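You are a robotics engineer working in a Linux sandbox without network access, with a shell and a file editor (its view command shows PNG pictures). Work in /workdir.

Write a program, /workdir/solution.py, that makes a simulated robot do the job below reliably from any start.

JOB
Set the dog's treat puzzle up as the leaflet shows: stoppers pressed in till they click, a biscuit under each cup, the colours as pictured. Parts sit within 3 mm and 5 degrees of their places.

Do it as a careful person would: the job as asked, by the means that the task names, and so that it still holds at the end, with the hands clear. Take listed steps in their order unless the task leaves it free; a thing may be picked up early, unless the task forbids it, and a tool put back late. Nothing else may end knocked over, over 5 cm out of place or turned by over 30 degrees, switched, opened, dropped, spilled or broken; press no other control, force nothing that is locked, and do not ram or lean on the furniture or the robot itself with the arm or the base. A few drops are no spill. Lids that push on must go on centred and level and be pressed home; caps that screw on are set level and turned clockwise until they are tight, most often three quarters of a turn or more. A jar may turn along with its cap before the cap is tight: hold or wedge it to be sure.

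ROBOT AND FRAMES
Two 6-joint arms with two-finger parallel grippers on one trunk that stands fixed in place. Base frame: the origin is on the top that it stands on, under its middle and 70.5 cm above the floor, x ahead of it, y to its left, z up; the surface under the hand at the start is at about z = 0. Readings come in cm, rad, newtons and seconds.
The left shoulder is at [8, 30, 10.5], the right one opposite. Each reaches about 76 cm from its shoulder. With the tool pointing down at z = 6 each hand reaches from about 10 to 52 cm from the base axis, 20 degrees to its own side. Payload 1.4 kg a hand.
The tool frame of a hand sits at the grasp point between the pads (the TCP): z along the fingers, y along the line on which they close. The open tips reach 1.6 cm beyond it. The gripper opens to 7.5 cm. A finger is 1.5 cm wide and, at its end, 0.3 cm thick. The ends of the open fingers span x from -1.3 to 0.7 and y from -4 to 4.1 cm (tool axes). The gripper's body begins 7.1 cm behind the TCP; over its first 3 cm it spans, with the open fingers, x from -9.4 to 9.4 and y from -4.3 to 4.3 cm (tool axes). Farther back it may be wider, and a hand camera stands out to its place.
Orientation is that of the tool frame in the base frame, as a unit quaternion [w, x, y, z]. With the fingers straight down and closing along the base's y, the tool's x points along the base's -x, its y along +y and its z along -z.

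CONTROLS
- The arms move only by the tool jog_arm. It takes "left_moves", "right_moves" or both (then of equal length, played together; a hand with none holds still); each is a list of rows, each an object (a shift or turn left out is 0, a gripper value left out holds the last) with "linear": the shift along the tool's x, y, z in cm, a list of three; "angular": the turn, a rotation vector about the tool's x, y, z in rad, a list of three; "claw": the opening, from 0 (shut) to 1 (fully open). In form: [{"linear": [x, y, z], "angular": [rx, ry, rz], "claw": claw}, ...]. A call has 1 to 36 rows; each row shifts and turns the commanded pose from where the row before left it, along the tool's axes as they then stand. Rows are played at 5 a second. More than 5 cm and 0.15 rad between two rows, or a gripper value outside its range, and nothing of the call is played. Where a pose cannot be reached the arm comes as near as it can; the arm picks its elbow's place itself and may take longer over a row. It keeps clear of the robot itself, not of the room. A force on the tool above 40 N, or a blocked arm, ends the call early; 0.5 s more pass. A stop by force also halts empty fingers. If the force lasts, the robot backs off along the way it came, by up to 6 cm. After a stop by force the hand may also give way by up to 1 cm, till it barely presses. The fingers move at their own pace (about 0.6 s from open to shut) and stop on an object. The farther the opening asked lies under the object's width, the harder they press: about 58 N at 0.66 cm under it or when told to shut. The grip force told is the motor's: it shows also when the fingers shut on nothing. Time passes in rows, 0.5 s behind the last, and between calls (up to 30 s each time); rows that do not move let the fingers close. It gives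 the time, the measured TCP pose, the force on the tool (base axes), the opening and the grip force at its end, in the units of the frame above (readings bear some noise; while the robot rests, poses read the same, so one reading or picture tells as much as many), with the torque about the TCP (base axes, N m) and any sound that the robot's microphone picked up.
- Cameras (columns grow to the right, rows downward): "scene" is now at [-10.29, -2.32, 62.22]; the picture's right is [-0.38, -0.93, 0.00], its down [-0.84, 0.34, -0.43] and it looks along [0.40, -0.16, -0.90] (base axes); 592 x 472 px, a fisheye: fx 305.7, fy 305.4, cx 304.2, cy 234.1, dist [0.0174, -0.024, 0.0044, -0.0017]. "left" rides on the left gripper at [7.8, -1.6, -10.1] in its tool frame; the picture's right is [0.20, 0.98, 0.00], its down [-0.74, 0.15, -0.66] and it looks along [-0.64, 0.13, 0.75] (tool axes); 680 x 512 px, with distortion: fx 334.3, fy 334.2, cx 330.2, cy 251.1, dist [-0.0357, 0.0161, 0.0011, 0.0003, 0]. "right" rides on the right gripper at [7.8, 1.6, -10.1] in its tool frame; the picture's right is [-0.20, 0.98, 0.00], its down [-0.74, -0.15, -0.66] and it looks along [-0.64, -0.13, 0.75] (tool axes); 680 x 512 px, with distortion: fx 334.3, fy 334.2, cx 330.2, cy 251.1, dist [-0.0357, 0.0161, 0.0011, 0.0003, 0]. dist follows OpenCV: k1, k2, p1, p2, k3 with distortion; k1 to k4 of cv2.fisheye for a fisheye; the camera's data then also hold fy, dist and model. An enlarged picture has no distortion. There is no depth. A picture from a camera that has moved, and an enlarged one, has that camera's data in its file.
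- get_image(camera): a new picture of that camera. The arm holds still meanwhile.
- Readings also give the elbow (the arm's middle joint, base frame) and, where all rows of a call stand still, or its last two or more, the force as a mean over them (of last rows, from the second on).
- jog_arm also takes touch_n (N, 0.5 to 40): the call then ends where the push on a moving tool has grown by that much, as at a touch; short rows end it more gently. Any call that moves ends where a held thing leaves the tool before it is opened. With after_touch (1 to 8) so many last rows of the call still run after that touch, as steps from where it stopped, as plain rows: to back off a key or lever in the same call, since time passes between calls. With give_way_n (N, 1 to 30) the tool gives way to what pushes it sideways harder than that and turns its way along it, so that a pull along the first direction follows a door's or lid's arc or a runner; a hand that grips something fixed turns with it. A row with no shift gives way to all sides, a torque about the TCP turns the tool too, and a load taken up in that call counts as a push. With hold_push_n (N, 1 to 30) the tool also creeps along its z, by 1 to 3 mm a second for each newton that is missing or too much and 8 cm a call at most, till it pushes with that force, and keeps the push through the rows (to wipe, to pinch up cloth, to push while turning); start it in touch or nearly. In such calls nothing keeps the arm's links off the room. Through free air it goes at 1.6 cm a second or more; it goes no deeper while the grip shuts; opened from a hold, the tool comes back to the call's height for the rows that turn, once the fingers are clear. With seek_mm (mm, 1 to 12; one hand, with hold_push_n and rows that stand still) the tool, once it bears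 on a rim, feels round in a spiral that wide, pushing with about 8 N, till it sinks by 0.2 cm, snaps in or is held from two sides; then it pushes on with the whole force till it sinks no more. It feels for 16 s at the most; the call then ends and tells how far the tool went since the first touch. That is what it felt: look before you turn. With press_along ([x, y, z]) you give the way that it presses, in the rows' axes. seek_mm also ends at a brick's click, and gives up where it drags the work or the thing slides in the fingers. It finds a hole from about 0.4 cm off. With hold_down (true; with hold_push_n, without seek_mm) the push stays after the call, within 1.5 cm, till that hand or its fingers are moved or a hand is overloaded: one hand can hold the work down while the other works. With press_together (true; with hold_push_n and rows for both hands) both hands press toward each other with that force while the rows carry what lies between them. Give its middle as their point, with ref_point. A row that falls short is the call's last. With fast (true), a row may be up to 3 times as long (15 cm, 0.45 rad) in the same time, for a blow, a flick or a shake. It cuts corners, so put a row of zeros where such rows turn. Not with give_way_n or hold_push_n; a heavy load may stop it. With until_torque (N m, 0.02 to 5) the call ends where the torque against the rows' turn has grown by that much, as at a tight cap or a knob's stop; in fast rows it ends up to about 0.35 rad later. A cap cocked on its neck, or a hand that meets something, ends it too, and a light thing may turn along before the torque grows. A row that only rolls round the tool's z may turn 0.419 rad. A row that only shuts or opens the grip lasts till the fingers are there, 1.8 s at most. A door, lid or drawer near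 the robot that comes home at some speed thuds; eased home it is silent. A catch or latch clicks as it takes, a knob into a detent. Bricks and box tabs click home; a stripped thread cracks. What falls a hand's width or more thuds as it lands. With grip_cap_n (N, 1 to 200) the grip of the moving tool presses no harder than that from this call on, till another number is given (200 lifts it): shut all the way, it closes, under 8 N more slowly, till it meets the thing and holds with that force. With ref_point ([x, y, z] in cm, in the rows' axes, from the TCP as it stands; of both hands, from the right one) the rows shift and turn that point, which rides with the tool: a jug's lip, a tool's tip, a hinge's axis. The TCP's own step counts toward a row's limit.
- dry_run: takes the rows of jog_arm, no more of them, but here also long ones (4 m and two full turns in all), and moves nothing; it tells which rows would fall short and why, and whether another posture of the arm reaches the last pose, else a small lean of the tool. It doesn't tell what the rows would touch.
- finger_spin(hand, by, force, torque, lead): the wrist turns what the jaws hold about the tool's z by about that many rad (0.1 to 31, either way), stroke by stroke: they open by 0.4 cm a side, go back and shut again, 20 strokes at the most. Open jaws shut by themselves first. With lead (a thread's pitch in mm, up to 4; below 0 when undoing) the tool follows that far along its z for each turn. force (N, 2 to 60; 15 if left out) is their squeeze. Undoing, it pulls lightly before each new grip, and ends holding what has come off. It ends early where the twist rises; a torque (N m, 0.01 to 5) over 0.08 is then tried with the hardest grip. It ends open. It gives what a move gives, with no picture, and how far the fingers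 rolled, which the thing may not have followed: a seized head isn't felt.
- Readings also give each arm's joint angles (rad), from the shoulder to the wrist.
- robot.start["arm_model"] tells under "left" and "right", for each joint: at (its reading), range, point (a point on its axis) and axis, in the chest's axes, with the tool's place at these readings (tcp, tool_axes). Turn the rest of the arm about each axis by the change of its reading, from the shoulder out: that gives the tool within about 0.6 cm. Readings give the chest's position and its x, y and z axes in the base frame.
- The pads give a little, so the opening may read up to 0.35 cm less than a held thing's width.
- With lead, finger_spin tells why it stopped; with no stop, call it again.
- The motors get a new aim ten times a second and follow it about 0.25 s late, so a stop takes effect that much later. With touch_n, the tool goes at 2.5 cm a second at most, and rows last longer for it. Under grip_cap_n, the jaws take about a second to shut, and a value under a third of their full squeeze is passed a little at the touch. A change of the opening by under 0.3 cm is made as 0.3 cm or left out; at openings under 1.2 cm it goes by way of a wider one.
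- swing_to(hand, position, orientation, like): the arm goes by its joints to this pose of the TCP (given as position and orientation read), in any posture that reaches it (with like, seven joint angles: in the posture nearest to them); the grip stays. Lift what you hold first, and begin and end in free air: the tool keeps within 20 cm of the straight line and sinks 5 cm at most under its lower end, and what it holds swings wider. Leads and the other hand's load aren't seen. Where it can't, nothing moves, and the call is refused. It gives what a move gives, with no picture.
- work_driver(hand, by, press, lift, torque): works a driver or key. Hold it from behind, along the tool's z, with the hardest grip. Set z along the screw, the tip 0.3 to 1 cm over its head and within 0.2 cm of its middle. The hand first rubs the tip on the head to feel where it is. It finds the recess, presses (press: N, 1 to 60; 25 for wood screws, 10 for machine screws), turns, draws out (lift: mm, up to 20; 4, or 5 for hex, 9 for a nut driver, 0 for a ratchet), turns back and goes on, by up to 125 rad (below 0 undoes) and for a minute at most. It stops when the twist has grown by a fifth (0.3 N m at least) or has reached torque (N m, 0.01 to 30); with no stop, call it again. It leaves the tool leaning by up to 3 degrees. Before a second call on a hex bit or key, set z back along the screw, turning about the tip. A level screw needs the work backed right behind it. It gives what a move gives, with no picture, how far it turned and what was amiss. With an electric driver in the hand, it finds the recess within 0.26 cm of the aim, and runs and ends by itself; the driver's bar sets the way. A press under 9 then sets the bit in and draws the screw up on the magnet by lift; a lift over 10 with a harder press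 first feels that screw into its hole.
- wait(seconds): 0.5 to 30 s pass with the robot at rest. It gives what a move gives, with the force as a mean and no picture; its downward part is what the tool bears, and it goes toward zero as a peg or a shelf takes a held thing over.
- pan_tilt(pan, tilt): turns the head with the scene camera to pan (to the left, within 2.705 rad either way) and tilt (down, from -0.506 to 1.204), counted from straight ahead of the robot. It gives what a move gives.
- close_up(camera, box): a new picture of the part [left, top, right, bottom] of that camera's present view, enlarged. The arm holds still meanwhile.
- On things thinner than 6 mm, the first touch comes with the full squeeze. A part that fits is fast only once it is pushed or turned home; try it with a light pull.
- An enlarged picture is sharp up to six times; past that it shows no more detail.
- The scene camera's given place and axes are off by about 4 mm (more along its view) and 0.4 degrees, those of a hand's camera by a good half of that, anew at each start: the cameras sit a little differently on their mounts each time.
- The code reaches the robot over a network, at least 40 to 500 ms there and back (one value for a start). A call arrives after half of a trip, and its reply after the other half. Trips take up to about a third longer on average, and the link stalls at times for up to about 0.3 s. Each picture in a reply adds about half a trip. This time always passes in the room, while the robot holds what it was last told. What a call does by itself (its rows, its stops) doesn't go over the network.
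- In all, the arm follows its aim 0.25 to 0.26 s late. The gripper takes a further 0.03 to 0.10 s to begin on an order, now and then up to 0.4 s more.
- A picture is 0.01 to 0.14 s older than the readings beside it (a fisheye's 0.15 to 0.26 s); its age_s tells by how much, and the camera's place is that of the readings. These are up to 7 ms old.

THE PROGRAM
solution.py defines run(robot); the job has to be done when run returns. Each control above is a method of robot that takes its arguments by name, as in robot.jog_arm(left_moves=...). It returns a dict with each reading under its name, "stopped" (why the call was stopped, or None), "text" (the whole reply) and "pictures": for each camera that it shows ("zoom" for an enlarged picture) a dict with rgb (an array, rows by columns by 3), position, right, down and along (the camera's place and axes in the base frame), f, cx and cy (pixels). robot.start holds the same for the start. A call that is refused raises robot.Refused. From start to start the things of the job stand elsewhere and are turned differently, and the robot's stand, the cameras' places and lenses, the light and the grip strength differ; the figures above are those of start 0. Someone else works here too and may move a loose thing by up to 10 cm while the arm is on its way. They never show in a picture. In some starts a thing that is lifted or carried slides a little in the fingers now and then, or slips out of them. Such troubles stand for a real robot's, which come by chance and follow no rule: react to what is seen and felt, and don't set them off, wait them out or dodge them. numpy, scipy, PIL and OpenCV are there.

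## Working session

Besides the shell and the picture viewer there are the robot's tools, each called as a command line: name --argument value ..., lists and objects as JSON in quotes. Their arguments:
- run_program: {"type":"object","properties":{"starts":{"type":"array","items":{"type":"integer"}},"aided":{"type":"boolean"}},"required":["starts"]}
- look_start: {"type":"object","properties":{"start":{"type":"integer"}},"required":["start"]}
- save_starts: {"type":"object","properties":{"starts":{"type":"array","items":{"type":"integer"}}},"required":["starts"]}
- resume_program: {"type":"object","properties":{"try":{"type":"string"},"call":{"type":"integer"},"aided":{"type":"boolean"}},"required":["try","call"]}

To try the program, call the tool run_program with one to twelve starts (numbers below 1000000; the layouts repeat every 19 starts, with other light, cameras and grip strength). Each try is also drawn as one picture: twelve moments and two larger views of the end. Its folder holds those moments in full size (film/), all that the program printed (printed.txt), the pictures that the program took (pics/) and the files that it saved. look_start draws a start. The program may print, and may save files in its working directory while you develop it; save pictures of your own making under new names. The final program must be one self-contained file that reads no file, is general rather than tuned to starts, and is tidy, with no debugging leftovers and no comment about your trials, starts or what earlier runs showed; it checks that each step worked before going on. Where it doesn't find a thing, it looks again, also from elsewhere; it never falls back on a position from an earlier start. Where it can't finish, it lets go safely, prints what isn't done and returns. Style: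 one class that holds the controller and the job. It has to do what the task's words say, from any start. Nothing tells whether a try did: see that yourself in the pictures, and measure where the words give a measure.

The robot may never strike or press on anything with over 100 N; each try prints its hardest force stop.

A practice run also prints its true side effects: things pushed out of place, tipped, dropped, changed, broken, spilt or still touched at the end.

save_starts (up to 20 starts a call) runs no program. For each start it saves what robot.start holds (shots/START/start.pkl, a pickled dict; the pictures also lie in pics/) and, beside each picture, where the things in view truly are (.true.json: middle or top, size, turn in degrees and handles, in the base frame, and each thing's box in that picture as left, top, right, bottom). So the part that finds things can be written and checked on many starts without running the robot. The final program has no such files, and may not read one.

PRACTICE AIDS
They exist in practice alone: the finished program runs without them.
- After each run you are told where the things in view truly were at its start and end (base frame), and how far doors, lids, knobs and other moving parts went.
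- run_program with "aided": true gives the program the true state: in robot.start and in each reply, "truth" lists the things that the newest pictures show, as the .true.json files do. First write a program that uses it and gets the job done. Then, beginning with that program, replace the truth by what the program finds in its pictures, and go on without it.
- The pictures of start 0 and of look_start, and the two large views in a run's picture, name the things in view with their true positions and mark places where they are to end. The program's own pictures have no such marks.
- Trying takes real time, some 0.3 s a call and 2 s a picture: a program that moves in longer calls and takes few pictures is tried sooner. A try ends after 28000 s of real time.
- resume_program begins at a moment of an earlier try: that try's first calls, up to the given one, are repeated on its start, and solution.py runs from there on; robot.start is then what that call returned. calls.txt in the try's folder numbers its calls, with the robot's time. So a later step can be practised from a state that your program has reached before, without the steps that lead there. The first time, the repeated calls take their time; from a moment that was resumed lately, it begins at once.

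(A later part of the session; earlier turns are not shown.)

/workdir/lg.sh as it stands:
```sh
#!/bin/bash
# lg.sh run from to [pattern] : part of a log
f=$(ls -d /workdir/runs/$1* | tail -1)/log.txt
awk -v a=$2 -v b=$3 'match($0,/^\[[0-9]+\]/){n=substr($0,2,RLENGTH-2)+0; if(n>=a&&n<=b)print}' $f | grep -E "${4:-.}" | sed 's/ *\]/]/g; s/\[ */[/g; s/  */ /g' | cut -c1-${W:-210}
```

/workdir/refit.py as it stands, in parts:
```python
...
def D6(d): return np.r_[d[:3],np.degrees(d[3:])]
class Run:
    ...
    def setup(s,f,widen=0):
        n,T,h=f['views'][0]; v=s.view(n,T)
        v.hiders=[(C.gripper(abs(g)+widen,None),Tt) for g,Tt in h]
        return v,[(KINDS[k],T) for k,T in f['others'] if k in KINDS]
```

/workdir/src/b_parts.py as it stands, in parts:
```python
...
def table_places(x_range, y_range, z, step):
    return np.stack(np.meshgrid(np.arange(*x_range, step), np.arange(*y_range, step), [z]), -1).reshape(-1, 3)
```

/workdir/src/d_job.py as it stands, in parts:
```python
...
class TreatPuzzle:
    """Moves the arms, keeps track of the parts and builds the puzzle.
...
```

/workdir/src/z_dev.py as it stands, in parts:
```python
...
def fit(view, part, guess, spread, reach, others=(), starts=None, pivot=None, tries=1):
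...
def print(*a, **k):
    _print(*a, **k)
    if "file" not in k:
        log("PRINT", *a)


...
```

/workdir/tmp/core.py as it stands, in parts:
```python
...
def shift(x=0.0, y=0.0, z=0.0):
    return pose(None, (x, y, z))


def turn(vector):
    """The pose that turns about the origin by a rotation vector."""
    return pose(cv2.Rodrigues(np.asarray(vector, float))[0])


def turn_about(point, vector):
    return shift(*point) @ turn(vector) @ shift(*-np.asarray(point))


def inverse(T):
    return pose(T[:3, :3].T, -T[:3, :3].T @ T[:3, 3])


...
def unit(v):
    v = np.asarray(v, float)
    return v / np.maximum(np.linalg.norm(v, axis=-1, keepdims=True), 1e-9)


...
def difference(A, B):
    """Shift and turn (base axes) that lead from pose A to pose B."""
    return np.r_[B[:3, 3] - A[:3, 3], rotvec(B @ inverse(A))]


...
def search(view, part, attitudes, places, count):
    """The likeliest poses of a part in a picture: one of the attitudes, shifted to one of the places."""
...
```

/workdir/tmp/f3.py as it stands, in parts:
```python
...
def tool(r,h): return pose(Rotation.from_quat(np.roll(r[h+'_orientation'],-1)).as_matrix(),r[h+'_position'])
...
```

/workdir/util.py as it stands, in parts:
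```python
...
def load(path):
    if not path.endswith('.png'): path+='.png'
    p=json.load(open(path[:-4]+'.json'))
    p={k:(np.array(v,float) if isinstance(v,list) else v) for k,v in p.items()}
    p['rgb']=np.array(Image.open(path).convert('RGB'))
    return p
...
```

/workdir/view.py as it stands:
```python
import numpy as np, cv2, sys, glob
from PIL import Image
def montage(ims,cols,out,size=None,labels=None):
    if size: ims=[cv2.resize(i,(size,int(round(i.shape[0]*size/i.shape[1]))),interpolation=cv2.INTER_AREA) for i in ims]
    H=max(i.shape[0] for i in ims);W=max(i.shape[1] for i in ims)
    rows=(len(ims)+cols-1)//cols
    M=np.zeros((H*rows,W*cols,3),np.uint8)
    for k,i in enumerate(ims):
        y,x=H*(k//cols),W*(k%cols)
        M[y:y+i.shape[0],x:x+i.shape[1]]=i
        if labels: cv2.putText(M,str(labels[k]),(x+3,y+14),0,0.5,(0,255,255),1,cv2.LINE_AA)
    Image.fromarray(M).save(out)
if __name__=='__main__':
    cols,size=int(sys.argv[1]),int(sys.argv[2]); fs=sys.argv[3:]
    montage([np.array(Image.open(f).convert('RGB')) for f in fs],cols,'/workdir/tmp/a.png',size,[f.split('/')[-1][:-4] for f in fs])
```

run_program --starts '[1]'

```text
start 1: the program ran to its end; ended at 88 s after 26 calls; force stops 0; side effects: none; picture: runs/015_start1/film.png
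truly, at the start (base frame, cm): puzzle board middle [28.3, -8.1, 1.2], turned -94.0 degrees; puzzle upright middle [36.3, -34.8, 7.6], turned -88.0 degrees; puzzle upright middle [36.4, -42.4, 7.6], turned -89.0 degrees; puzzle upright middle [36.6, -49.9, 7.6], turned -89.0 degrees; treat bottle middle [26.3, -36.3, 4.7], turned -89.0 degrees; dog biscuit middle [26.2, 35.1, 1.3], turned -91.0 degrees; hiding cup middle [37.5, 26.0, 3.3], turned -91.0 degrees; dog biscuit middle [26.1, 28.9, 1.3], turned -91.0 degrees; hiding cup middle [37.4, 17.7, 3.3], turned -91.0 degrees; dog biscuit middle [26.0, 22.7, 1.3], turned -91.0 degrees; hiding cup middle [37.7, 34.3, 3.3], turned -91.0 degrees; bottle stopper middle [24.2, 15.1, 1.4], turned -91.0 degrees; bottle stopper middle [31.4, 12.5, 1.4], turned -91.0 degrees; treat tray middle [31.5, 23.5, 0.6], turned -91.0 degrees; treat puzzle leaflet middle [54.0, 18.0, 13.3], turned -90.0 degrees; upright tray middle [31.2, -42.5, 1.0], turned -89.0 degrees
truly, at the end (base frame, cm): puzzle board middle [28.3, -8.1, 1.2], turned -94.0 degrees; puzzle upright middle [36.3, -34.8, 7.6], turned -88.0 degrees; puzzle upright middle [36.4, -42.4, 7.6], turned -89.0 degrees; puzzle upright middle [36.6, -49.9, 7.6], turned -89.0 degrees; treat bottle middle [26.3, -36.3, 4.7], turned -89.0 degrees; treat bottle middle [26.6, -48.8, 4.7], turned -89.0 degrees; dog biscuit middle [26.2, 35.1, 1.3], turned -91.0 degrees; hiding cup middle [37.5, 26.0, 3.3], turned -91.0 degrees; dog biscuit middle [26.1, 28.9, 1.3], turned -91.0 degrees; hiding cup middle [37.4, 17.7, 3.3], turned -91.0 degrees; dog biscuit middle [26.0, 22.7, 1.3], turned -91.0 degrees; hiding cup middle [37.7, 34.3, 3.3], turned -91.0 degrees; bottle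 stopper middle [24.2, 15.1, 1.4], turned -91.0 degrees; bottle stopper middle [31.4, 12.5, 1.4], turned -91.0 degrees; treat tray middle [31.5, 23.5, 0.6], turned -91.0 degrees; treat puzzle leaflet middle [54.0, 18.0, 13.3], turned -90.0 degrees
truly, parts that move: coffee mill crank turns from 0 (shut) to 360 (open) degrees: 0 at the start, 0 to 0 on the way, 0 at the end; coffee mill drawer slides from 0 (shut) to 75 (open) mm: 0 at the start, 0 to 0 on the way, 0 at the end

    super().calibrate(arm)
    ~~~~~~~~~~~~~~~~~^^^^^
  File "solution.py", line 980, in calibrate
    raise RuntimeError("the board is not where it was")
RuntimeError: the board is not where it was

calls 26 real 102 s, cpu 29 s
```

```bash
cd /workdir && ./lg.sh 015 14 30; python3 show.py 015 3 520 17 19 21 26
```

```text
[14] fit upright share 0.14 sight 1.00 col 0.85 at [17.92 3.25 0.39] yaw 0.5 tilt 0.3 d [-0.27 -0.17 -0.01 -0.16 -0.25 0.52]
[14] fit upright share 0.12 sight 0.88 col 0.73 at [19.68 -17.07 0.29] yaw -82.2 tilt 0.1 d [-0.07 0.18 -0.11 -0.12 -0.09 -2.18]
[14] fit bottle share 0.13 sight 0.88 col 0.48 at [39.97 1.44 7.1] yaw 23.3 tilt 0.1 d [-0.84 -0.03 0.04 0.01 -0.07 3.28]
[14] fit bottle share 0.15 sight 1.00 col 0.67 at [40.27 6.65 7.08] yaw -0.0 tilt 0.1 d [0.24 0.11 0.02 -0.01 -0.05 -0.03]
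[14] fit bottle share 0.22 sight 0.86 col 0.18 at [45.8 0.51 7.01] yaw 50.7 tilt 0.2 d [0.7 -0.57 -0.05 -0.13 0.11 0.74]
[15] jog left 36 {} t 54.2 P [30.15, -5.74, 21.32] F [-0.5, 2.0, -2.3] gap 7.49 0.0
[16] jog left 10 {} t 56.9 P [27.18, -8.57, 13.55] F [-0.4, 1.1, -0.8] gap 7.49 0.0
[17] fit fingers share 0.50 sight 0.62 col 0.00 at [27.22 -8.5 13.59] yaw 118.7 tilt 164.6 d [-0.02 0.01 0.05 -0.02 0.21 0.05]
[17] fit board share 0.68 sight 0.69 col 0.96 at [28.85 -7.16 -0.11] yaw -5.6 tilt 1.9 d [-0.01 0.4 -0.11 1.82 0.4 -1.92]
[18] jog left 16 {} t 63.1 P [19.83, 5.97, 16.98] F [-0.5, -0.7, -0.2] gap 7.49 0.0
[19] fit board share 0.67 sight 0.87 col 0.95 at [29.08 -7.56 -0.3] yaw -3.7 tilt 0.2 d [0.22 0. -0.3 0.11 -0.2 0.01]
[20] jog left 14 {} t 67.2 P [28.41, -1.4, 11.6] F [-1.0, 1.5, -0.2] gap 7.49 0.0
[21] fit board share 0.67 sight 0.62 col 0.97 at [28.91 -7.37 -0.07] yaw -3.5 tilt 0.2 d [0.05 0.2 -0.07 0.01 0.22 0.2]
[21] calibrated left [-0.33 0.23 -0.87 -1.2 -0.13 1.61] [-0.61 0.62 -0.08] [-0. -0.06 0.04]
[22] jog left 36 {} t 75.7 P [16.86, 49.9, 21.84] F [0.0, -0.4, 0.5] gap 7.49 0.1
[23] jog left 7 {} t 77.8 P [14.36, 50.22, 21.61] F [0.7, -0.5, 0.6] gap 7.49 0.0
[24] jog right 36 {} t 85.8 P [27.12, -6.32, 20.96] F [0.2, -1.5, -0.8] gap 7.49 0.1
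[25] jog right 6 {} t 87.6 P [27.19, -6.15, 13.9] F [1.1, 1.6, 0.6] gap 7.49 0.1
[26] fit fingers share 0.40 sight 0.62 col 0.00 at [27.48 -6.05 14.1] yaw -131.4 tilt 164.2 d [0.35 0.11 0.23 0. 0.12 -0.]
[26] fit board share 0.28 sight 0.61 col 0.96 at [28.57 -10.38 -0.92] yaw -6.8 tilt 4.0 d [-0.29 -2.82 -0.92 -3.87 1.07 -3.06]
[26] Traceback (most recent call last):
[26] PRINT 
[26] PRINT calls 26 real 102 s, cpu 29 s
```

View /workdir/tmp/a.png

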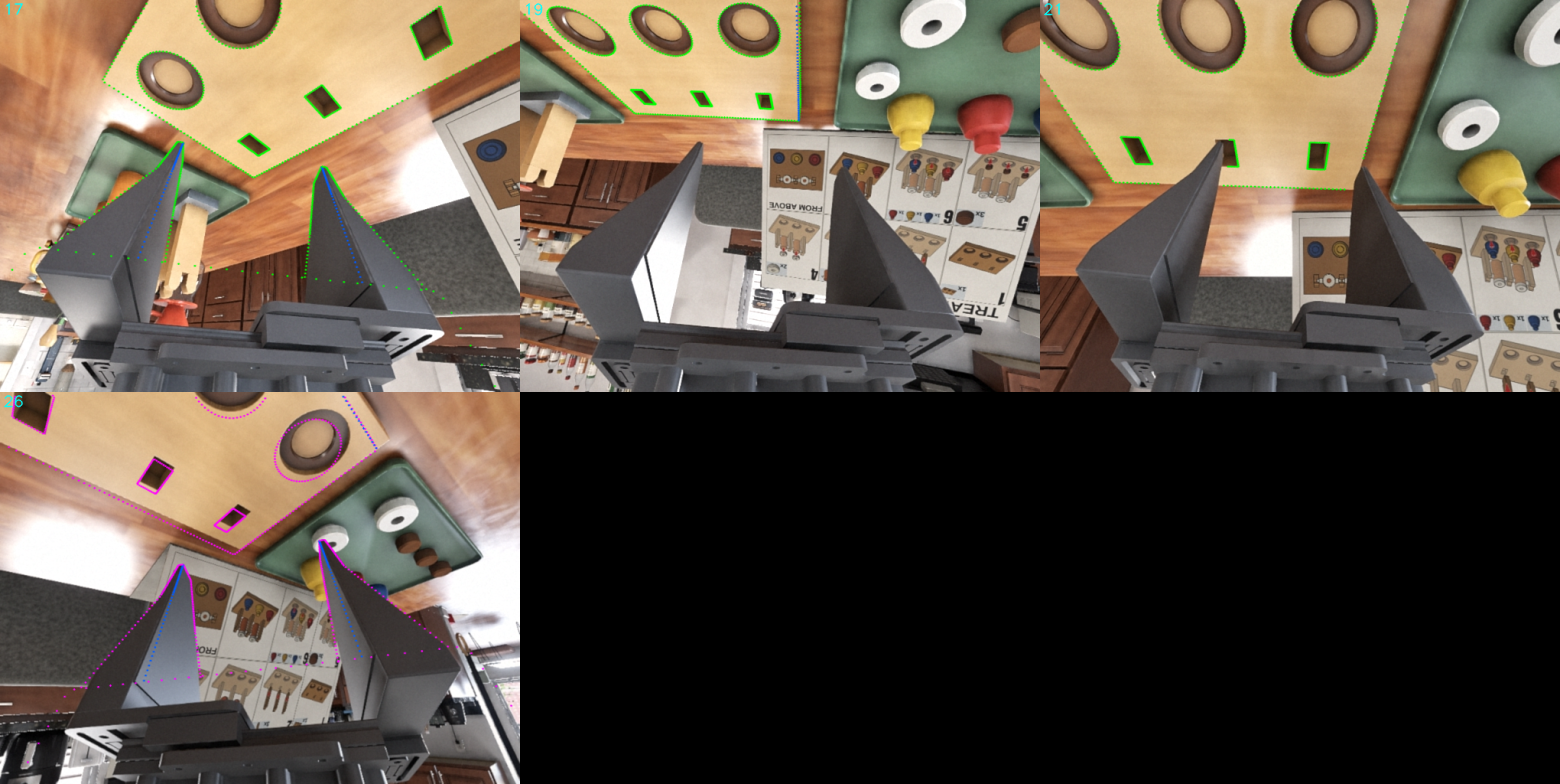

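```bash
cd /workdir && cat > tmp/r7.py <<'EOF'
import sys,time; sys.path.insert(0,'/workdir')
from refit import *
rng=np.random.default_rng(1)
S=pickle.load(open(f'shots/0/start.pkl','rb'))
class R: start=S
j=C.TreatPuzzle(R)
def locate(v,B):
    att=[C.turn(np.array(s)*4*C.DEG-4*C.DEG)@C.shift(*-B[:3,3])@B for s in np.ndindex(3,3,3)]
    x,y=B[:2,3]
    places=np.vstack([C.table_places((x-4,x+4),(y-4,y+4),z,0.65) for z in (-1.5,0,1.5)])
    g=C.search(v,C.BOARD,att,places,5)
    r=C.fit(v,C.BOARD,B,(2,2,2,4,4,4),1.2,starts=g,tries=3)
    return r
for name in '015_start1','013_start0','013_start2','014_start2':
    r=Run(name)
    for f in [f for f in r.fits if f['part']=='board' and f.get('starts') and len(f['starts'])>20]:
        v,_=r.setup(f); B=f['guess']; t=time.time(); res=locate(v,B); T0=v.T; tool=v.hiders[0][1]
        print(name,f['views'][0][0],'%.2f'%res.share,'tool err',D6(C.difference(tool,B@C.inverse(res.T)@tool)),'%.1fs'%(time.time()-t),end=' ')
        for k in range(6):
            a=C.unit(rng.normal(size=3))*7*C.DEG; E=C.shift(*rng.normal(size=3)*[1.2,1.2,.7])@C.turn_about(tool[:3,3],a)@B@C.inverse(res.T)
            v.T=E@T0; v.hiders=[(v.hiders[0][0],E@tool)]
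            print('%.2f'%locate(v,B).share,end=' ')
        print()
EOF
python3 tmp/r7.py
```

```text
015_start1 17 0.68 tool err [-0.05 -0.02  0.14 -1.82 -0.4   1.92] 1.5s 0.68 0.68 0.68 0.68 0.68 0.68 
015_start1 26 0.66 tool err [-0.19  2.05  0.68  3.85 -4.24  0.21] 1.3s 0.66 0.66 0.66 0.66 0.66 0.66 
013_start0 17 0.70 tool err [ 0.48  0.14 -0.26  1.49  1.28  5.34] 1.1s 0.70 0.70 0.70 0.70 0.70 0.70 
013_start0 22 0.68 tool err [ 0.2  -0.8   0.05  0.27 -0.54 -2.61] 1.3s 0.68 0.68 0.68 0.68 0.68 0.68 
013_start2 17 0.61 tool err [-0.16 -0.38 -0.1  -0.21 -3.41  0.76] 1.2s 0.61 0.61 0.61 0.61 0.61 0.61 
013_start2 22 0.71 tool err [ 0.33 -1.1  -0.73 -2.81  5.33 -1.11] 1.4s 0.71 0.71 0.71 0.71 0.71 0.71 
014_start2 17 0.63 tool err [-0.28 -0.52 -0.07 -0.32 -3.29  0.7 ] 1.2s 0.63 0.63 0.63 0.63 0.63 0.63 
014_start2 26 0.70 tool err [ 0.48 -1.33 -0.63 -3.64  4.97 -1.1 ] 1.5s 0.70 0.70 0.70 0.70 0.70 0.70 
```

```bash
cd /workdir && cat src/a_geom.py
```

```text
"""Sets up the dog's treat puzzle in the leaflet's order: uprights, bottles, stoppers, biscuits, cups.

Lengths are in cm and poses are 4x4 matrices. Every part has a solid model. Its pose is measured by
fitting the model's edges to a picture; a held part and its seat are measured in the same picture,
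so the errors of the arm and of the camera's mount drop out of the last correction.
"""
from itertools import permutations
from types import SimpleNamespace

import cv2
import numpy as np
from scipy.optimize import least_squares
from scipy.spatial import ConvexHull
from scipy.spatial.transform import Rotation

X, Y, Z = np.eye(3)
DEG = np.pi / 180


# ---------------------------------------------------------------- poses

def pose(rotation=None, position=(0, 0, 0)):
    T = np.eye(4)
    if rotation is not None:
        T[:3, :3] = rotation
    T[:3, 3] = position
    return T


def from_axes(axes, position):
    u, _, vt = np.linalg.svd(np.transpose(axes))
    return pose(u @ vt, position)


def shift(x=0.0, y=0.0, z=0.0):
    return pose(None, (x, y, z))


def turn(vector):
    """The pose that turns about the origin by a rotation vector."""
    return pose(cv2.Rodrigues(np.asarray(vector, float))[0])


def turn_about(point, vector):
    return shift(*point) @ turn(vector) @ shift(*-np.asarray(point))


def inverse(T):
    return pose(T[:3, :3].T, -T[:3, :3].T @ T[:3, 3])


def carry(T, points):
    return np.asarray(points, float) @ T[:3, :3].T + T[:3, 3]


def rotvec(T):
    return Rotation.from_matrix(T[:3, :3]).as_rotvec()


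def unit(v):
    v = np.asarray(v, float)
    return v / np.maximum(np.linalg.norm(v, axis=-1, keepdims=True), 1e-9)


def heading(T):
    """Direction of a pose's x axis seen from above, in degrees."""
    return np.degrees(np.arctan2(T[1, 0], T[0, 0]))


def tilt(T):
    """Angle between a pose's z axis and the vertical, in degrees."""
    return np.degrees(np.arccos(np.clip(T[2, 2], -1, 1)))


def wrap(degrees, period=360):
    return (degrees + period / 2) % period - period / 2


def level(position, yaw=0.0):
    return shift(*position) @ turn(Z * yaw * DEG)


def tool_pose(position, yaw, lean):
    """Fingers down, leaning by `lean` degrees towards the heading `yaw` and closing across it."""
    return level(position, yaw) @ turn(Y * (180 - lean) * DEG)


def between(A, B, share):
    start, end = A[:3, 3], B[:3, 3]
    rotation = A[:3, :3] @ turn(rotvec(inverse(A) @ B) * share)[:3, :3]
    return pose(rotation, start + (end - start) * share)


def difference(A, B):
    """Shift and turn (base axes) that lead from pose A to pose B."""
    return np.r_[B[:3, 3] - A[:3, 3], rotvec(B @ inverse(A))]


def distance(A, B):
    return np.linalg.norm(B[:3, 3] - A[:3, 3])


def angle(A, B):
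    return np.degrees(np.linalg.norm(rotvec(B @ inverse(A))))


# ---------------------------------------------------------------- solid models
# An edge sample is a row: point, tangent, and the normals of the two faces that meet there.

def line_samples(a, b, normal_a, normal_b, step=0.2):
    a, b = np.asarray(a, float), np.asarray(b, float)
    count = max(1, int(round(np.linalg.norm(b - a) / step)))
    points = a + np.outer((np.arange(count) + 0.5) / count, b - a)
    return np.hstack([points, np.tile(np.r_[unit(b - a), normal_a, normal_b], (count, 1))])


def circle(count):
    angles = np.arange(count) * 2 * np.pi / count
    return np.c_[np.cos(angles), np.sin(angles), np.zeros(count)]


def ring_samples(centre, radius, slope_a, slope_b, count=48):
    """A level circle; a slope is the (radial, upward) normal of an adjoining face."""
    radial = circle(count)
    normals = [radial * out + Z * up for out, up in (slope_a, slope_b)]
    return np.hstack([np.asarray(centre) + radius * radial, np.cross(Z, radial)] + normals)


def rim(centre, radius):
    """The edge of a round hole in a level face."""
    return ring_samples(centre, radius, (0, 1), (-0.2, -1), max(24, int(24 * radius)))


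def moved_samples(T, samples):
    rows = samples.reshape(-1, 4, 3) @ T[:3, :3].T
    rows[:, 0] += T[:3, 3]
    return rows.reshape(-1, 12)


def core_of(corners, count=40):
    """Points spread through the inside of a convex solid."""
    mixes = np.random.default_rng(0).dirichlet(np.full(len(corners), 1.5 / len(corners)), count)
    return 0.8 * mixes @ corners + 0.2 * corners.mean(0)


def hull(points, step=0.2):
    """A convex solid with flat faces."""
    points = np.asarray(points, float)
    mesh = ConvexHull(points)
    edges = []
    for i, neighbours in enumerate(mesh.neighbors):
        for j in neighbours[neighbours > i]:
            normal_a, normal_b = mesh.equations[i, :3], mesh.equations[j, :3]
            if normal_a @ normal_b < 0.995:
                a, b = np.intersect1d(mesh.simplices[i], mesh.simplices[j])
                edges.append(line_samples(points[a], points[b], normal_a, normal_b, step))
    planes = np.unique(mesh.equations.round(5), axis=0)
    return SimpleNamespace(planes=planes, edges=np.vstack(edges), corners=points, core=core_of(points),
                           profile=None, slopes=None, frame=np.eye(4))


def stack(*layers, step=0.2):
    """The hull of level rectangles, each given as (z, x from, x to, y from, y to)."""
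    return hull([(x, y, z) for z, x0, x1, y0, y1 in layers for x in (x0, x1) for y in (y0, y1)], step)


def lathe(*profile):
    """A convex solid of revolution about the z axis, from (radius, height) pairs."""
    profile = np.asarray(profile, float)
    slopes = [(0, -1)] + [unit([dz, -dr]) for dr, dz in np.diff(profile, axis=0)] + [(0, 1)]
    rings = [ring_samples(Z * z, r, slopes[i], slopes[i + 1], max(16, int(24 * r)))
             for i, (r, z) in enumerate(profile)]
    corners = np.vstack([r * circle(16) + Z * z for r, z in profile])
    planes = np.unique(ConvexHull(corners).equations.round(5), axis=0)
    return SimpleNamespace(planes=planes, edges=np.vstack(rings), corners=corners, core=core_of(corners),
                           profile=profile, slopes=slopes[1:-1], frame=np.eye(4))


def moved(T, solid):
    return SimpleNamespace(planes=solid.planes @ inverse(T), edges=moved_samples(T, solid.edges),
                           corners=carry(T, solid.corners), core=carry(T, solid.core),
                           profile=solid.profile, slopes=solid.slopes, frame=T @ solid.frame)


def lathe_outline(solid, eye):
    """The lines along which a solid of revolution curves away from the eye."""
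    eye = carry(inverse(solid.frame), eye)
    away, direction = np.hypot(eye[0], eye[1]), np.arctan2(eye[1], eye[0])
    lines = [np.zeros((0, 12))]
    for (r0, z0), (r1, z1), (out, up) in zip(solid.profile, solid.profile[1:], solid.slopes):
        cosine = (r0 - up * (eye[2] - z0) / out) / max(away, 1e-6)
        for side in (-1, 1) if abs(cosine) < 1 else ():
            radial = carry(turn(Z * (direction + side * np.arccos(cosine))), X)
            a, b, normal = radial * r0 + Z * z0, radial * r1 + Z * z1, radial * out + Z * up
            towards = 0.1 * unit(eye - a)
            lines.append(line_samples(a, b, normal + towards, normal - towards))
    return moved_samples(solid.frame, np.vstack(lines))


def shape(solids, colours=(), rims=(), blur=0.03, **facts):
    """A thing made of convex solids, with the rims of its holes; `blur` is how unsure its outline is."""
    points = np.vstack([solid.edges[::3, :3] for solid in solids] + [solid.corners for solid in solids])
    middle = (points.min(0) + points.max(0)) / 2
    return SimpleNamespace(solids=solids, colours=colours, rims=np.vstack([np.zeros((0, 12)), *rims]), blur=blur,
                           points=points, middle=middle, radius=np.linalg.norm(points - middle, axis=1).max(), **facts)


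def clearance(bodies, obstacles, enough=3.0):
    """The least distance between two lists of (shape, pose); negative where they overlap."""
    least = enough
    for a, place_a in bodies:
        for b, place_b in obstacles:
            a_in_b = inverse(place_b) @ place_a
            for inner, outer, T in (a, b, a_in_b), (b, a, inverse(a_in_b)):
                points = carry(T, inner.points)
                points = points[np.linalg.norm(points - outer.middle, axis=1) < outer.radius + least]
                if len(points) == 0:
                    break
                least = min(least, *(-depth_in(solid, points).max() for solid in outer.solids))
    return least


def hidden_by(solid, points, eye, margin):
    """Which points have the solid, grown by the margin, between them and the eye."""
    start = points @ solid.planes[:, :3].T + solid.planes[:, 3] - margin
    rate = (eye - points) @ solid.planes[:, :3].T
    at = -start / np.where(np.abs(rate) < 1e-9, 1e-9, rate)
    enter = np.where(rate <= -1e-9, at, 0).max(axis=1, initial=0)
    leave = np.where(rate > -1e-9, at, 1).min(axis=1, initial=1)
    return enter < leave


def depth_in(solid, points):
    """How far points lie inside a solid; outside it, minus a lower bound of their distance."""
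    return -(points @ solid.planes[:, :3].T + solid.planes[:, 3]).max(axis=-1)


def hidden_by_others(points, eye, others):
    hidden, rays = np.zeros(len(points), bool), unit(points - eye)
    for other, place in others:
        back = inverse(place)
        near = np.linalg.norm(np.cross(rays, carry(place, other.middle) - eye), axis=1) < other.radius + other.blur
        for solid in other.solids if near.any() else ():
            hidden[near] |= hidden_by(solid, carry(back, points[near]), carry(back, eye), other.blur)
    return hidden


def visible_edges(part, T, eye):
    """The part's edge samples that the eye sees, which lie on its outline, and their solids' numbers."""
    local_eye = carry(inverse(T), eye)
    groups = []
    for solid in part.solids:
        samples = solid.edges
        if solid.profile is not None:
            samples = np.vstack([samples, lathe_outline(solid, local_eye)])
        for other in part.solids:
            if other is not solid:
                samples = samples[depth_in(other, samples[:, :3]) < -0.015]
        groups.append(samples)
    groups[0] = np.vstack([groups[0], part.rims])
    samples = np.vstack(groups)
    owner = np.repeat(np.arange(len(groups)), [len(group) for group in groups])
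    sight = local_eye - samples[:, :3]
    front_a, front_b = (samples[:, 6:9] * sight).sum(1) > 0, (samples[:, 9:] * sight).sum(1) > 0
    seen, outline = front_a | front_b, front_a ^ front_b
    for solid in part.solids:
        seen[seen] = ~hidden_by(solid, samples[seen, :3], local_eye, -0.02)
    return samples[seen], outline[seen], owner[seen]


# ---------------------------------------------------------------- pictures

def make_view(picture):
    """A picture with its camera; `T` is the camera's pose."""
    rgb = np.ascontiguousarray(picture["rgb"][..., :3], np.float32)
    return SimpleNamespace(
        smooth=cv2.GaussianBlur(rgb, (0, 0), 0.7), hiders=[],
        T=from_axes([picture["right"], picture["down"], picture["along"]], picture["position"]),
        size=np.array(rgb.shape[1::-1]), f=np.array([picture["f"], picture.get("fy", picture["f"])]),
        centre=np.array([picture["cx"], picture["cy"]]), fisheye=picture.get("model") == "fisheye",
        dist=np.asarray(picture.get("dist", np.zeros(5)), float))


def project(view, points):
    """Pixels of points in the base frame; points behind the camera land far outside the picture."""
    local = carry(inverse(view.T), points)
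    depth = np.maximum(local[..., 2], 1e-3)
    x, y, k = local[..., 0] / depth, local[..., 1] / depth, view.dist
    r2 = x * x + y * y
    if view.fisheye:
        radius = np.sqrt(r2) + 1e-9
        theta = np.arctan(radius)
        gain = theta / radius * np.polyval([k[3], k[2], k[1], k[0], 1], theta * theta)
        x, y = x * gain, y * gain
    else:
        r2 = np.minimum(r2, 2.5)
        gain = 1 + r2 * (k[0] + r2 * (k[1] + r2 * k[4]))
        skew = 2 * np.clip(k[2] * y + k[3] * x, -0.1, 0.1)
        x, y = x * (gain + skew) + k[3] * r2, y * (gain + skew) + k[2] * r2
    return np.stack([x, y], -1) * view.f + view.centre


def in_picture(view, pixels, margin=3):
    return ((pixels > margin) & (pixels < view.size - 1 - margin)).all(-1)


def sample(image, pixels):
    """The image's values at pixels, given as an array of any shape that ends in 2."""
    flat = np.clip(pixels.reshape(-1, 2), -10, 5000).astype(np.float32)
    count = len(flat)
    flat = np.vstack([flat, np.zeros((256 - count % 256, 2), np.float32)]).reshape(-1, 256, 2)
    values = cv2.remap(image, flat, None, cv2.INTER_LINEAR, borderMode=cv2.BORDER_REPLICATE)
    return values.reshape(-1, *image.shape[2:])[:count].reshape(pixels.shape[:-1] + image.shape[2:])


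def chroma(rgb):
    """Colour without brightness: a point in the plane whose angle is the hue; grey lies at 0."""
    rgb = np.asarray(rgb, float)
    return rgb @ np.array([[1, 0], [-0.5, 0.866], [-0.5, -0.866]]) / (rgb.sum(-1, keepdims=True) + 20)


def likeness(colours, reference, slack=1.0):
    """1 where colours have the reference's chroma, falling quickly with hue and slowly with saturation."""
    size = np.linalg.norm(reference, axis=-1)
    along = unit(reference + 1e-6)
    offset = chroma(colours) - reference
    saturation = (offset * along).sum(-1) / (0.05 + 0.4 * size)
    hue = (offset * along[..., ::-1] * [1, -1]).sum(-1) / (0.035 + 0.03 * size)
    return np.exp(-0.5 * (saturation ** 2 + hue ** 2) / slack ** 2)


def resemblance(colours, rgb):
    """How like a colour the colours are, allowing for light and shade."""
    brightness = np.log((np.sum(colours, axis=-1) + 20) / np.sum(rgb, axis=-1))
    return likeness(colours, chroma(rgb)) * np.exp(-0.5 * (brightness / 0.55) ** 2)


def in_sight(view, points, others):
    hidden = hidden_by_others(points, view.T[:3, 3], [*others, *view.hiders])
    return in_picture(view, project(view, points)) & ~hidden


def seen_colours(view, points, others=()):
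    """The picture's colours at those of the points that it shows."""
    return sample(view.smooth, project(view, points[in_sight(view, points, others)]))


def edge_candidates(view, part, T, others, reach):
    """For each visible edge sample, the likeliest colour steps across it within `reach` cm."""
    samples, outline, owner = visible_edges(part, T, view.T[:3, 3])
    keep = in_sight(view, carry(T, samples[:, :3]), others)
    if (keep & outline).sum() < 3:
        return None
    sight = keep[outline].mean()
    samples, outline, owner = samples[keep], outline[keep], owner[keep]
    placed = moved_samples(T, samples)
    points = placed[:, :3]
    pixels = project(view, points)
    along = unit(project(view, points + 0.01 * placed[:, 3:6]) - pixels)
    across = along[:, ::-1] * [1, -1]
    outward = project(view, points + 0.01 * (placed[:, 6:9] + placed[:, 9:])) - pixels
    across *= np.where((outward * across).sum(1) < 0, -1, 1)[:, None]
    scale = view.f[0] / np.median(np.linalg.norm(points - view.T[:3, 3], axis=1))
    span = max(2.5, reach * scale)
    step = max(0.5, span / 30)
    offsets = np.arange(-np.ceil(span / step) - 2, np.ceil(span / step) + 3) * step
    line = pixels[:, None] + offsets[:, None] * across[:, None]
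    profile = sum(sample(view.smooth, line + side * along[:, None]) for side in (-2, 0, 2)) / 3
    slope = np.linalg.norm(profile[:, 2:] - profile[:, :-2], axis=2)
    peaks = np.where((slope[:, 1:-1] > slope[:, :-2]) & (slope[:, 1:-1] >= slope[:, 2:]), slope[:, 1:-1], 0)
    best = np.argsort(-peaks, axis=1)[:, :5]
    before, top, after = (np.take_along_axis(slope, best + i, 1) for i in range(3))
    refinement = np.clip(0.5 * (before - after) / np.minimum(before - 2 * top + after, -1e-6), -1, 1)
    offset = offsets[best + 2] + refinement * step
    strength = np.maximum(np.take_along_axis(peaks, best, 1) - 2, 0)
    weight = strength / (strength + 6)
    inner, outer = (sample(view.smooth, pixels[:, None] + (offset + side)[..., None] * across[:, None])
                    for side in (-2, 2))
    for number, solid in enumerate(part.solids):
        rows = outline & (owner == number)
        colours = seen_colours(view, carry(T, solid.core), others) if rows.any() else ()
        if len(colours) > 3:
            own = np.median(chroma(colours), axis=0)
            weight[rows] *= (0.2 + 0.8 * likeness(inner[rows], own, 1.5)) * (1 - 0.4 * likeness(outer[rows], own))
    weight[~outline] *= 0.3
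    return SimpleNamespace(view=view, points=samples[:, :3], outline=outline, pixels=pixels, across=across,
                           offset=offset, weight=weight, span=span, scale=scale, sight=sight)


def edge_slopes(found, T, pivot):
    """By how many pixels each sample moves across its edge for 1 cm along each of the pivot's axes."""
    points = carry(T, found.points)
    pixels = project(found.view, points)
    return np.stack([((project(found.view, points + 1e-3 * axis) - pixels) * found.across).sum(1) * 1e3
                     for axis in (T @ pivot)[:3, :3].T], 1)


def likely_shifts(found, T, pivot, spread, reach, count):
    """The shifts within reach, well apart, at which the most edge samples meet a candidate."""
    ranges = [np.linspace(-1, 1, 11) * min(reach, 3 * s) if s > reach / 12 else [0.0] for s in spread[:3]]
    shifts = np.stack(np.meshgrid(*ranges), -1).reshape(-1, 3)
    some = slice(None, None, 1 + len(found.points) // 250)
    gaps = found.offset[some, None] - (edge_slopes(found, T, pivot)[some] @ shifts.T)[..., None]
    near = np.maximum(1 - np.abs(gaps) / max(1.5, found.span / 4), 0)
    votes = (near * found.weight[some, None]).max(2).mean(0) - 0.01 * ((shifts / spread[:3]) ** 2).sum(1)
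    for _ in range(count):
        best = shifts[np.argmax(votes)]
        yield best
        votes[np.linalg.norm(shifts - best, axis=1) < 0.45 * reach] -= 1


def edge_residuals(found, T, tolerance):
    """Each sample's distance in pixels to its likeliest candidate, with that match's weight."""
    travelled = ((project(found.view, carry(T, found.points)) - found.pixels) * found.across).sum(1)
    gaps = found.offset - travelled[:, None]
    weights = found.weight / (1 + (gaps / tolerance) ** 2) ** 2
    best = weights.argmax(1)[:, None]
    return np.take_along_axis(gaps, best, 1)[:, 0], np.take_along_axis(weights, best, 1)[:, 0]


def fit(view, part, guess, spread, reach, others=(), starts=None, pivot=None, tries=1):
    """Fits a part's pose to the edges in a picture, looking up to `reach` cm from the guess or `starts`.

    `spread` is how far the pose may be from the guess: three shifts (cm) and three turns (degrees)
    in the frame `pivot`, by default the part's own axes at its middle. The result's `share` tells
    how clearly the outline showed, from 0 to 1, and `sight` how much of it was in sight.
    """
    spread = np.asarray(spread, float)
    prior = 1 / np.r_[spread[:3], spread[3:] * DEG] ** 2
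    pivot = shift(*part.middle) if pivot is None else pivot
    back = inverse(pivot)

    def departure(T):
        offset = inverse(guess @ pivot) @ T @ pivot
        return np.r_[offset[:3, 3], rotvec(offset)]

    def refine(T, stages):
        while stages[-1] > 0.1:
            stages.append(stages[-1] * 0.55)
        for stage in stages + stages[-1:]:
            found = edge_candidates(view, part, T, others, stage)
            if found is None:
                return unseen
            for narrowing in (0.6, 0.45, 0.35, 0.25):
                gaps, weights = edge_residuals(found, T, max(found.span * narrowing, 0.7))
                weights = weights / (0.3 + (0.02 * found.scale) ** 2)
                slopes = edge_slopes(found, T, pivot)
                jacobian = np.hstack([slopes, np.cross(carry(back, found.points), slopes)])
                step = np.linalg.solve(np.diag(prior) + jacobian.T @ (jacobian * weights[:, None]),
                                       jacobian.T @ (gaps * weights) - prior * departure(T))
                T = T @ pivot @ shift(*step[:3]) @ turn(step[3:]) @ back
        outline = edge_residuals(found, T, 1.0 + 0.03 * found.scale)[1][found.outline]
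        score = edge_residuals(found, T, 1.0)[1].sum() / max(len(outline), 12) - 0.002 * prior @ departure(T) ** 2
        return SimpleNamespace(T=T, share=outline.sum() / max(len(outline), 12), sight=found.sight, score=score)

    unseen = SimpleNamespace(T=guess, share=0.0, sight=0.0, score=-np.inf)
    results = [unseen]
    for start in starts or [guess]:
        first = edge_candidates(view, part, start, others, reach)
        for offset in likely_shifts(first, start, pivot, spread, reach, tries) if first else ():
            results.append(refine(start @ pivot @ shift(*offset) @ back, [reach * (0.6 if tries == 1 else 0.35)]))
    return max(results, key=lambda result: result.score)


def colour_match(view, part, T, others=()):
    """How well the picture has the part's colour where its bulk would be, from 0 to 1."""
    core = np.vstack([solid.core for solid, colour in zip(part.solids, part.colours) if colour == part.colours[0]])
    colours = seen_colours(view, carry(T, core), others)
    return np.percentile(resemblance(colours, part.colours[0]), 65) if len(colours) > 5 else 0.0


def search(view, part, attitudes, places, count):
    """The likeliest poses of a part in a picture: one of the attitudes, shifted to one of the places."""
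    palette = list(dict.fromkeys(part.colours))
    alike = np.dstack([resemblance(view.smooth, colour) for colour in palette]).astype(np.float32)
    likely = cv2.blur(alike[..., 0], (15, 15))
    eye, poses, scores = view.T[:3, 3], [], []
    for attitude in attitudes:
        pixels = project(view, places + carry(attitude, part.middle))
        spots = places[in_picture(view, pixels) & (sample(likely, pixels) > 0.2)]
        tiles = np.unique(spots // 12, axis=0, return_inverse=True)[1].ravel()
        for tile in (spots[tiles == number] for number in np.unique(tiles)):
            samples, outline, owner = visible_edges(part, attitude, eye - tile.mean(0))
            some = np.flatnonzero(outline)[::1 + outline.sum() // 60]
            samples = moved_samples(attitude, samples[some])
            across = unit(np.cross(samples[:, 3:6], samples[:, :3] + tile.mean(0) - eye))
            across *= part.grain * np.sign((across * (samples[:, 6:9] + samples[:, 9:])).sum(1))[:, None]
            inner, outer = (project(view, tile[:, None] + samples[:, :3] + side * across) for side in (-1, 1))
            own = np.s_[:, np.arange(len(some)), np.array([palette.index(part.colours[i]) for i in owner[some]], int)]
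            step = np.linalg.norm(sample(view.smooth, inner) - sample(view.smooth, outer), axis=-1)
            edge = step / (step + 25) * sample(alike, inner)[own] * (1 - 0.5 * sample(alike, outer)[own])
            score = (edge * in_picture(view, outer)).sum(1) / max(len(some), 1)
            best = np.argsort(-score)[:60]
            poses += [shift(*place) @ attitude for place in tile[best]]
            scores += list(score[best])
    chosen = []
    for i in np.argsort(scores)[::-1]:
        if len(chosen) == count or scores[i] < 0.1:
            break
        if all(np.linalg.norm(carry(poses[i], part.middle) - carry(T, part.middle)) > 2 for T in chosen):
            chosen.append(poses[i])
    return chosen
```

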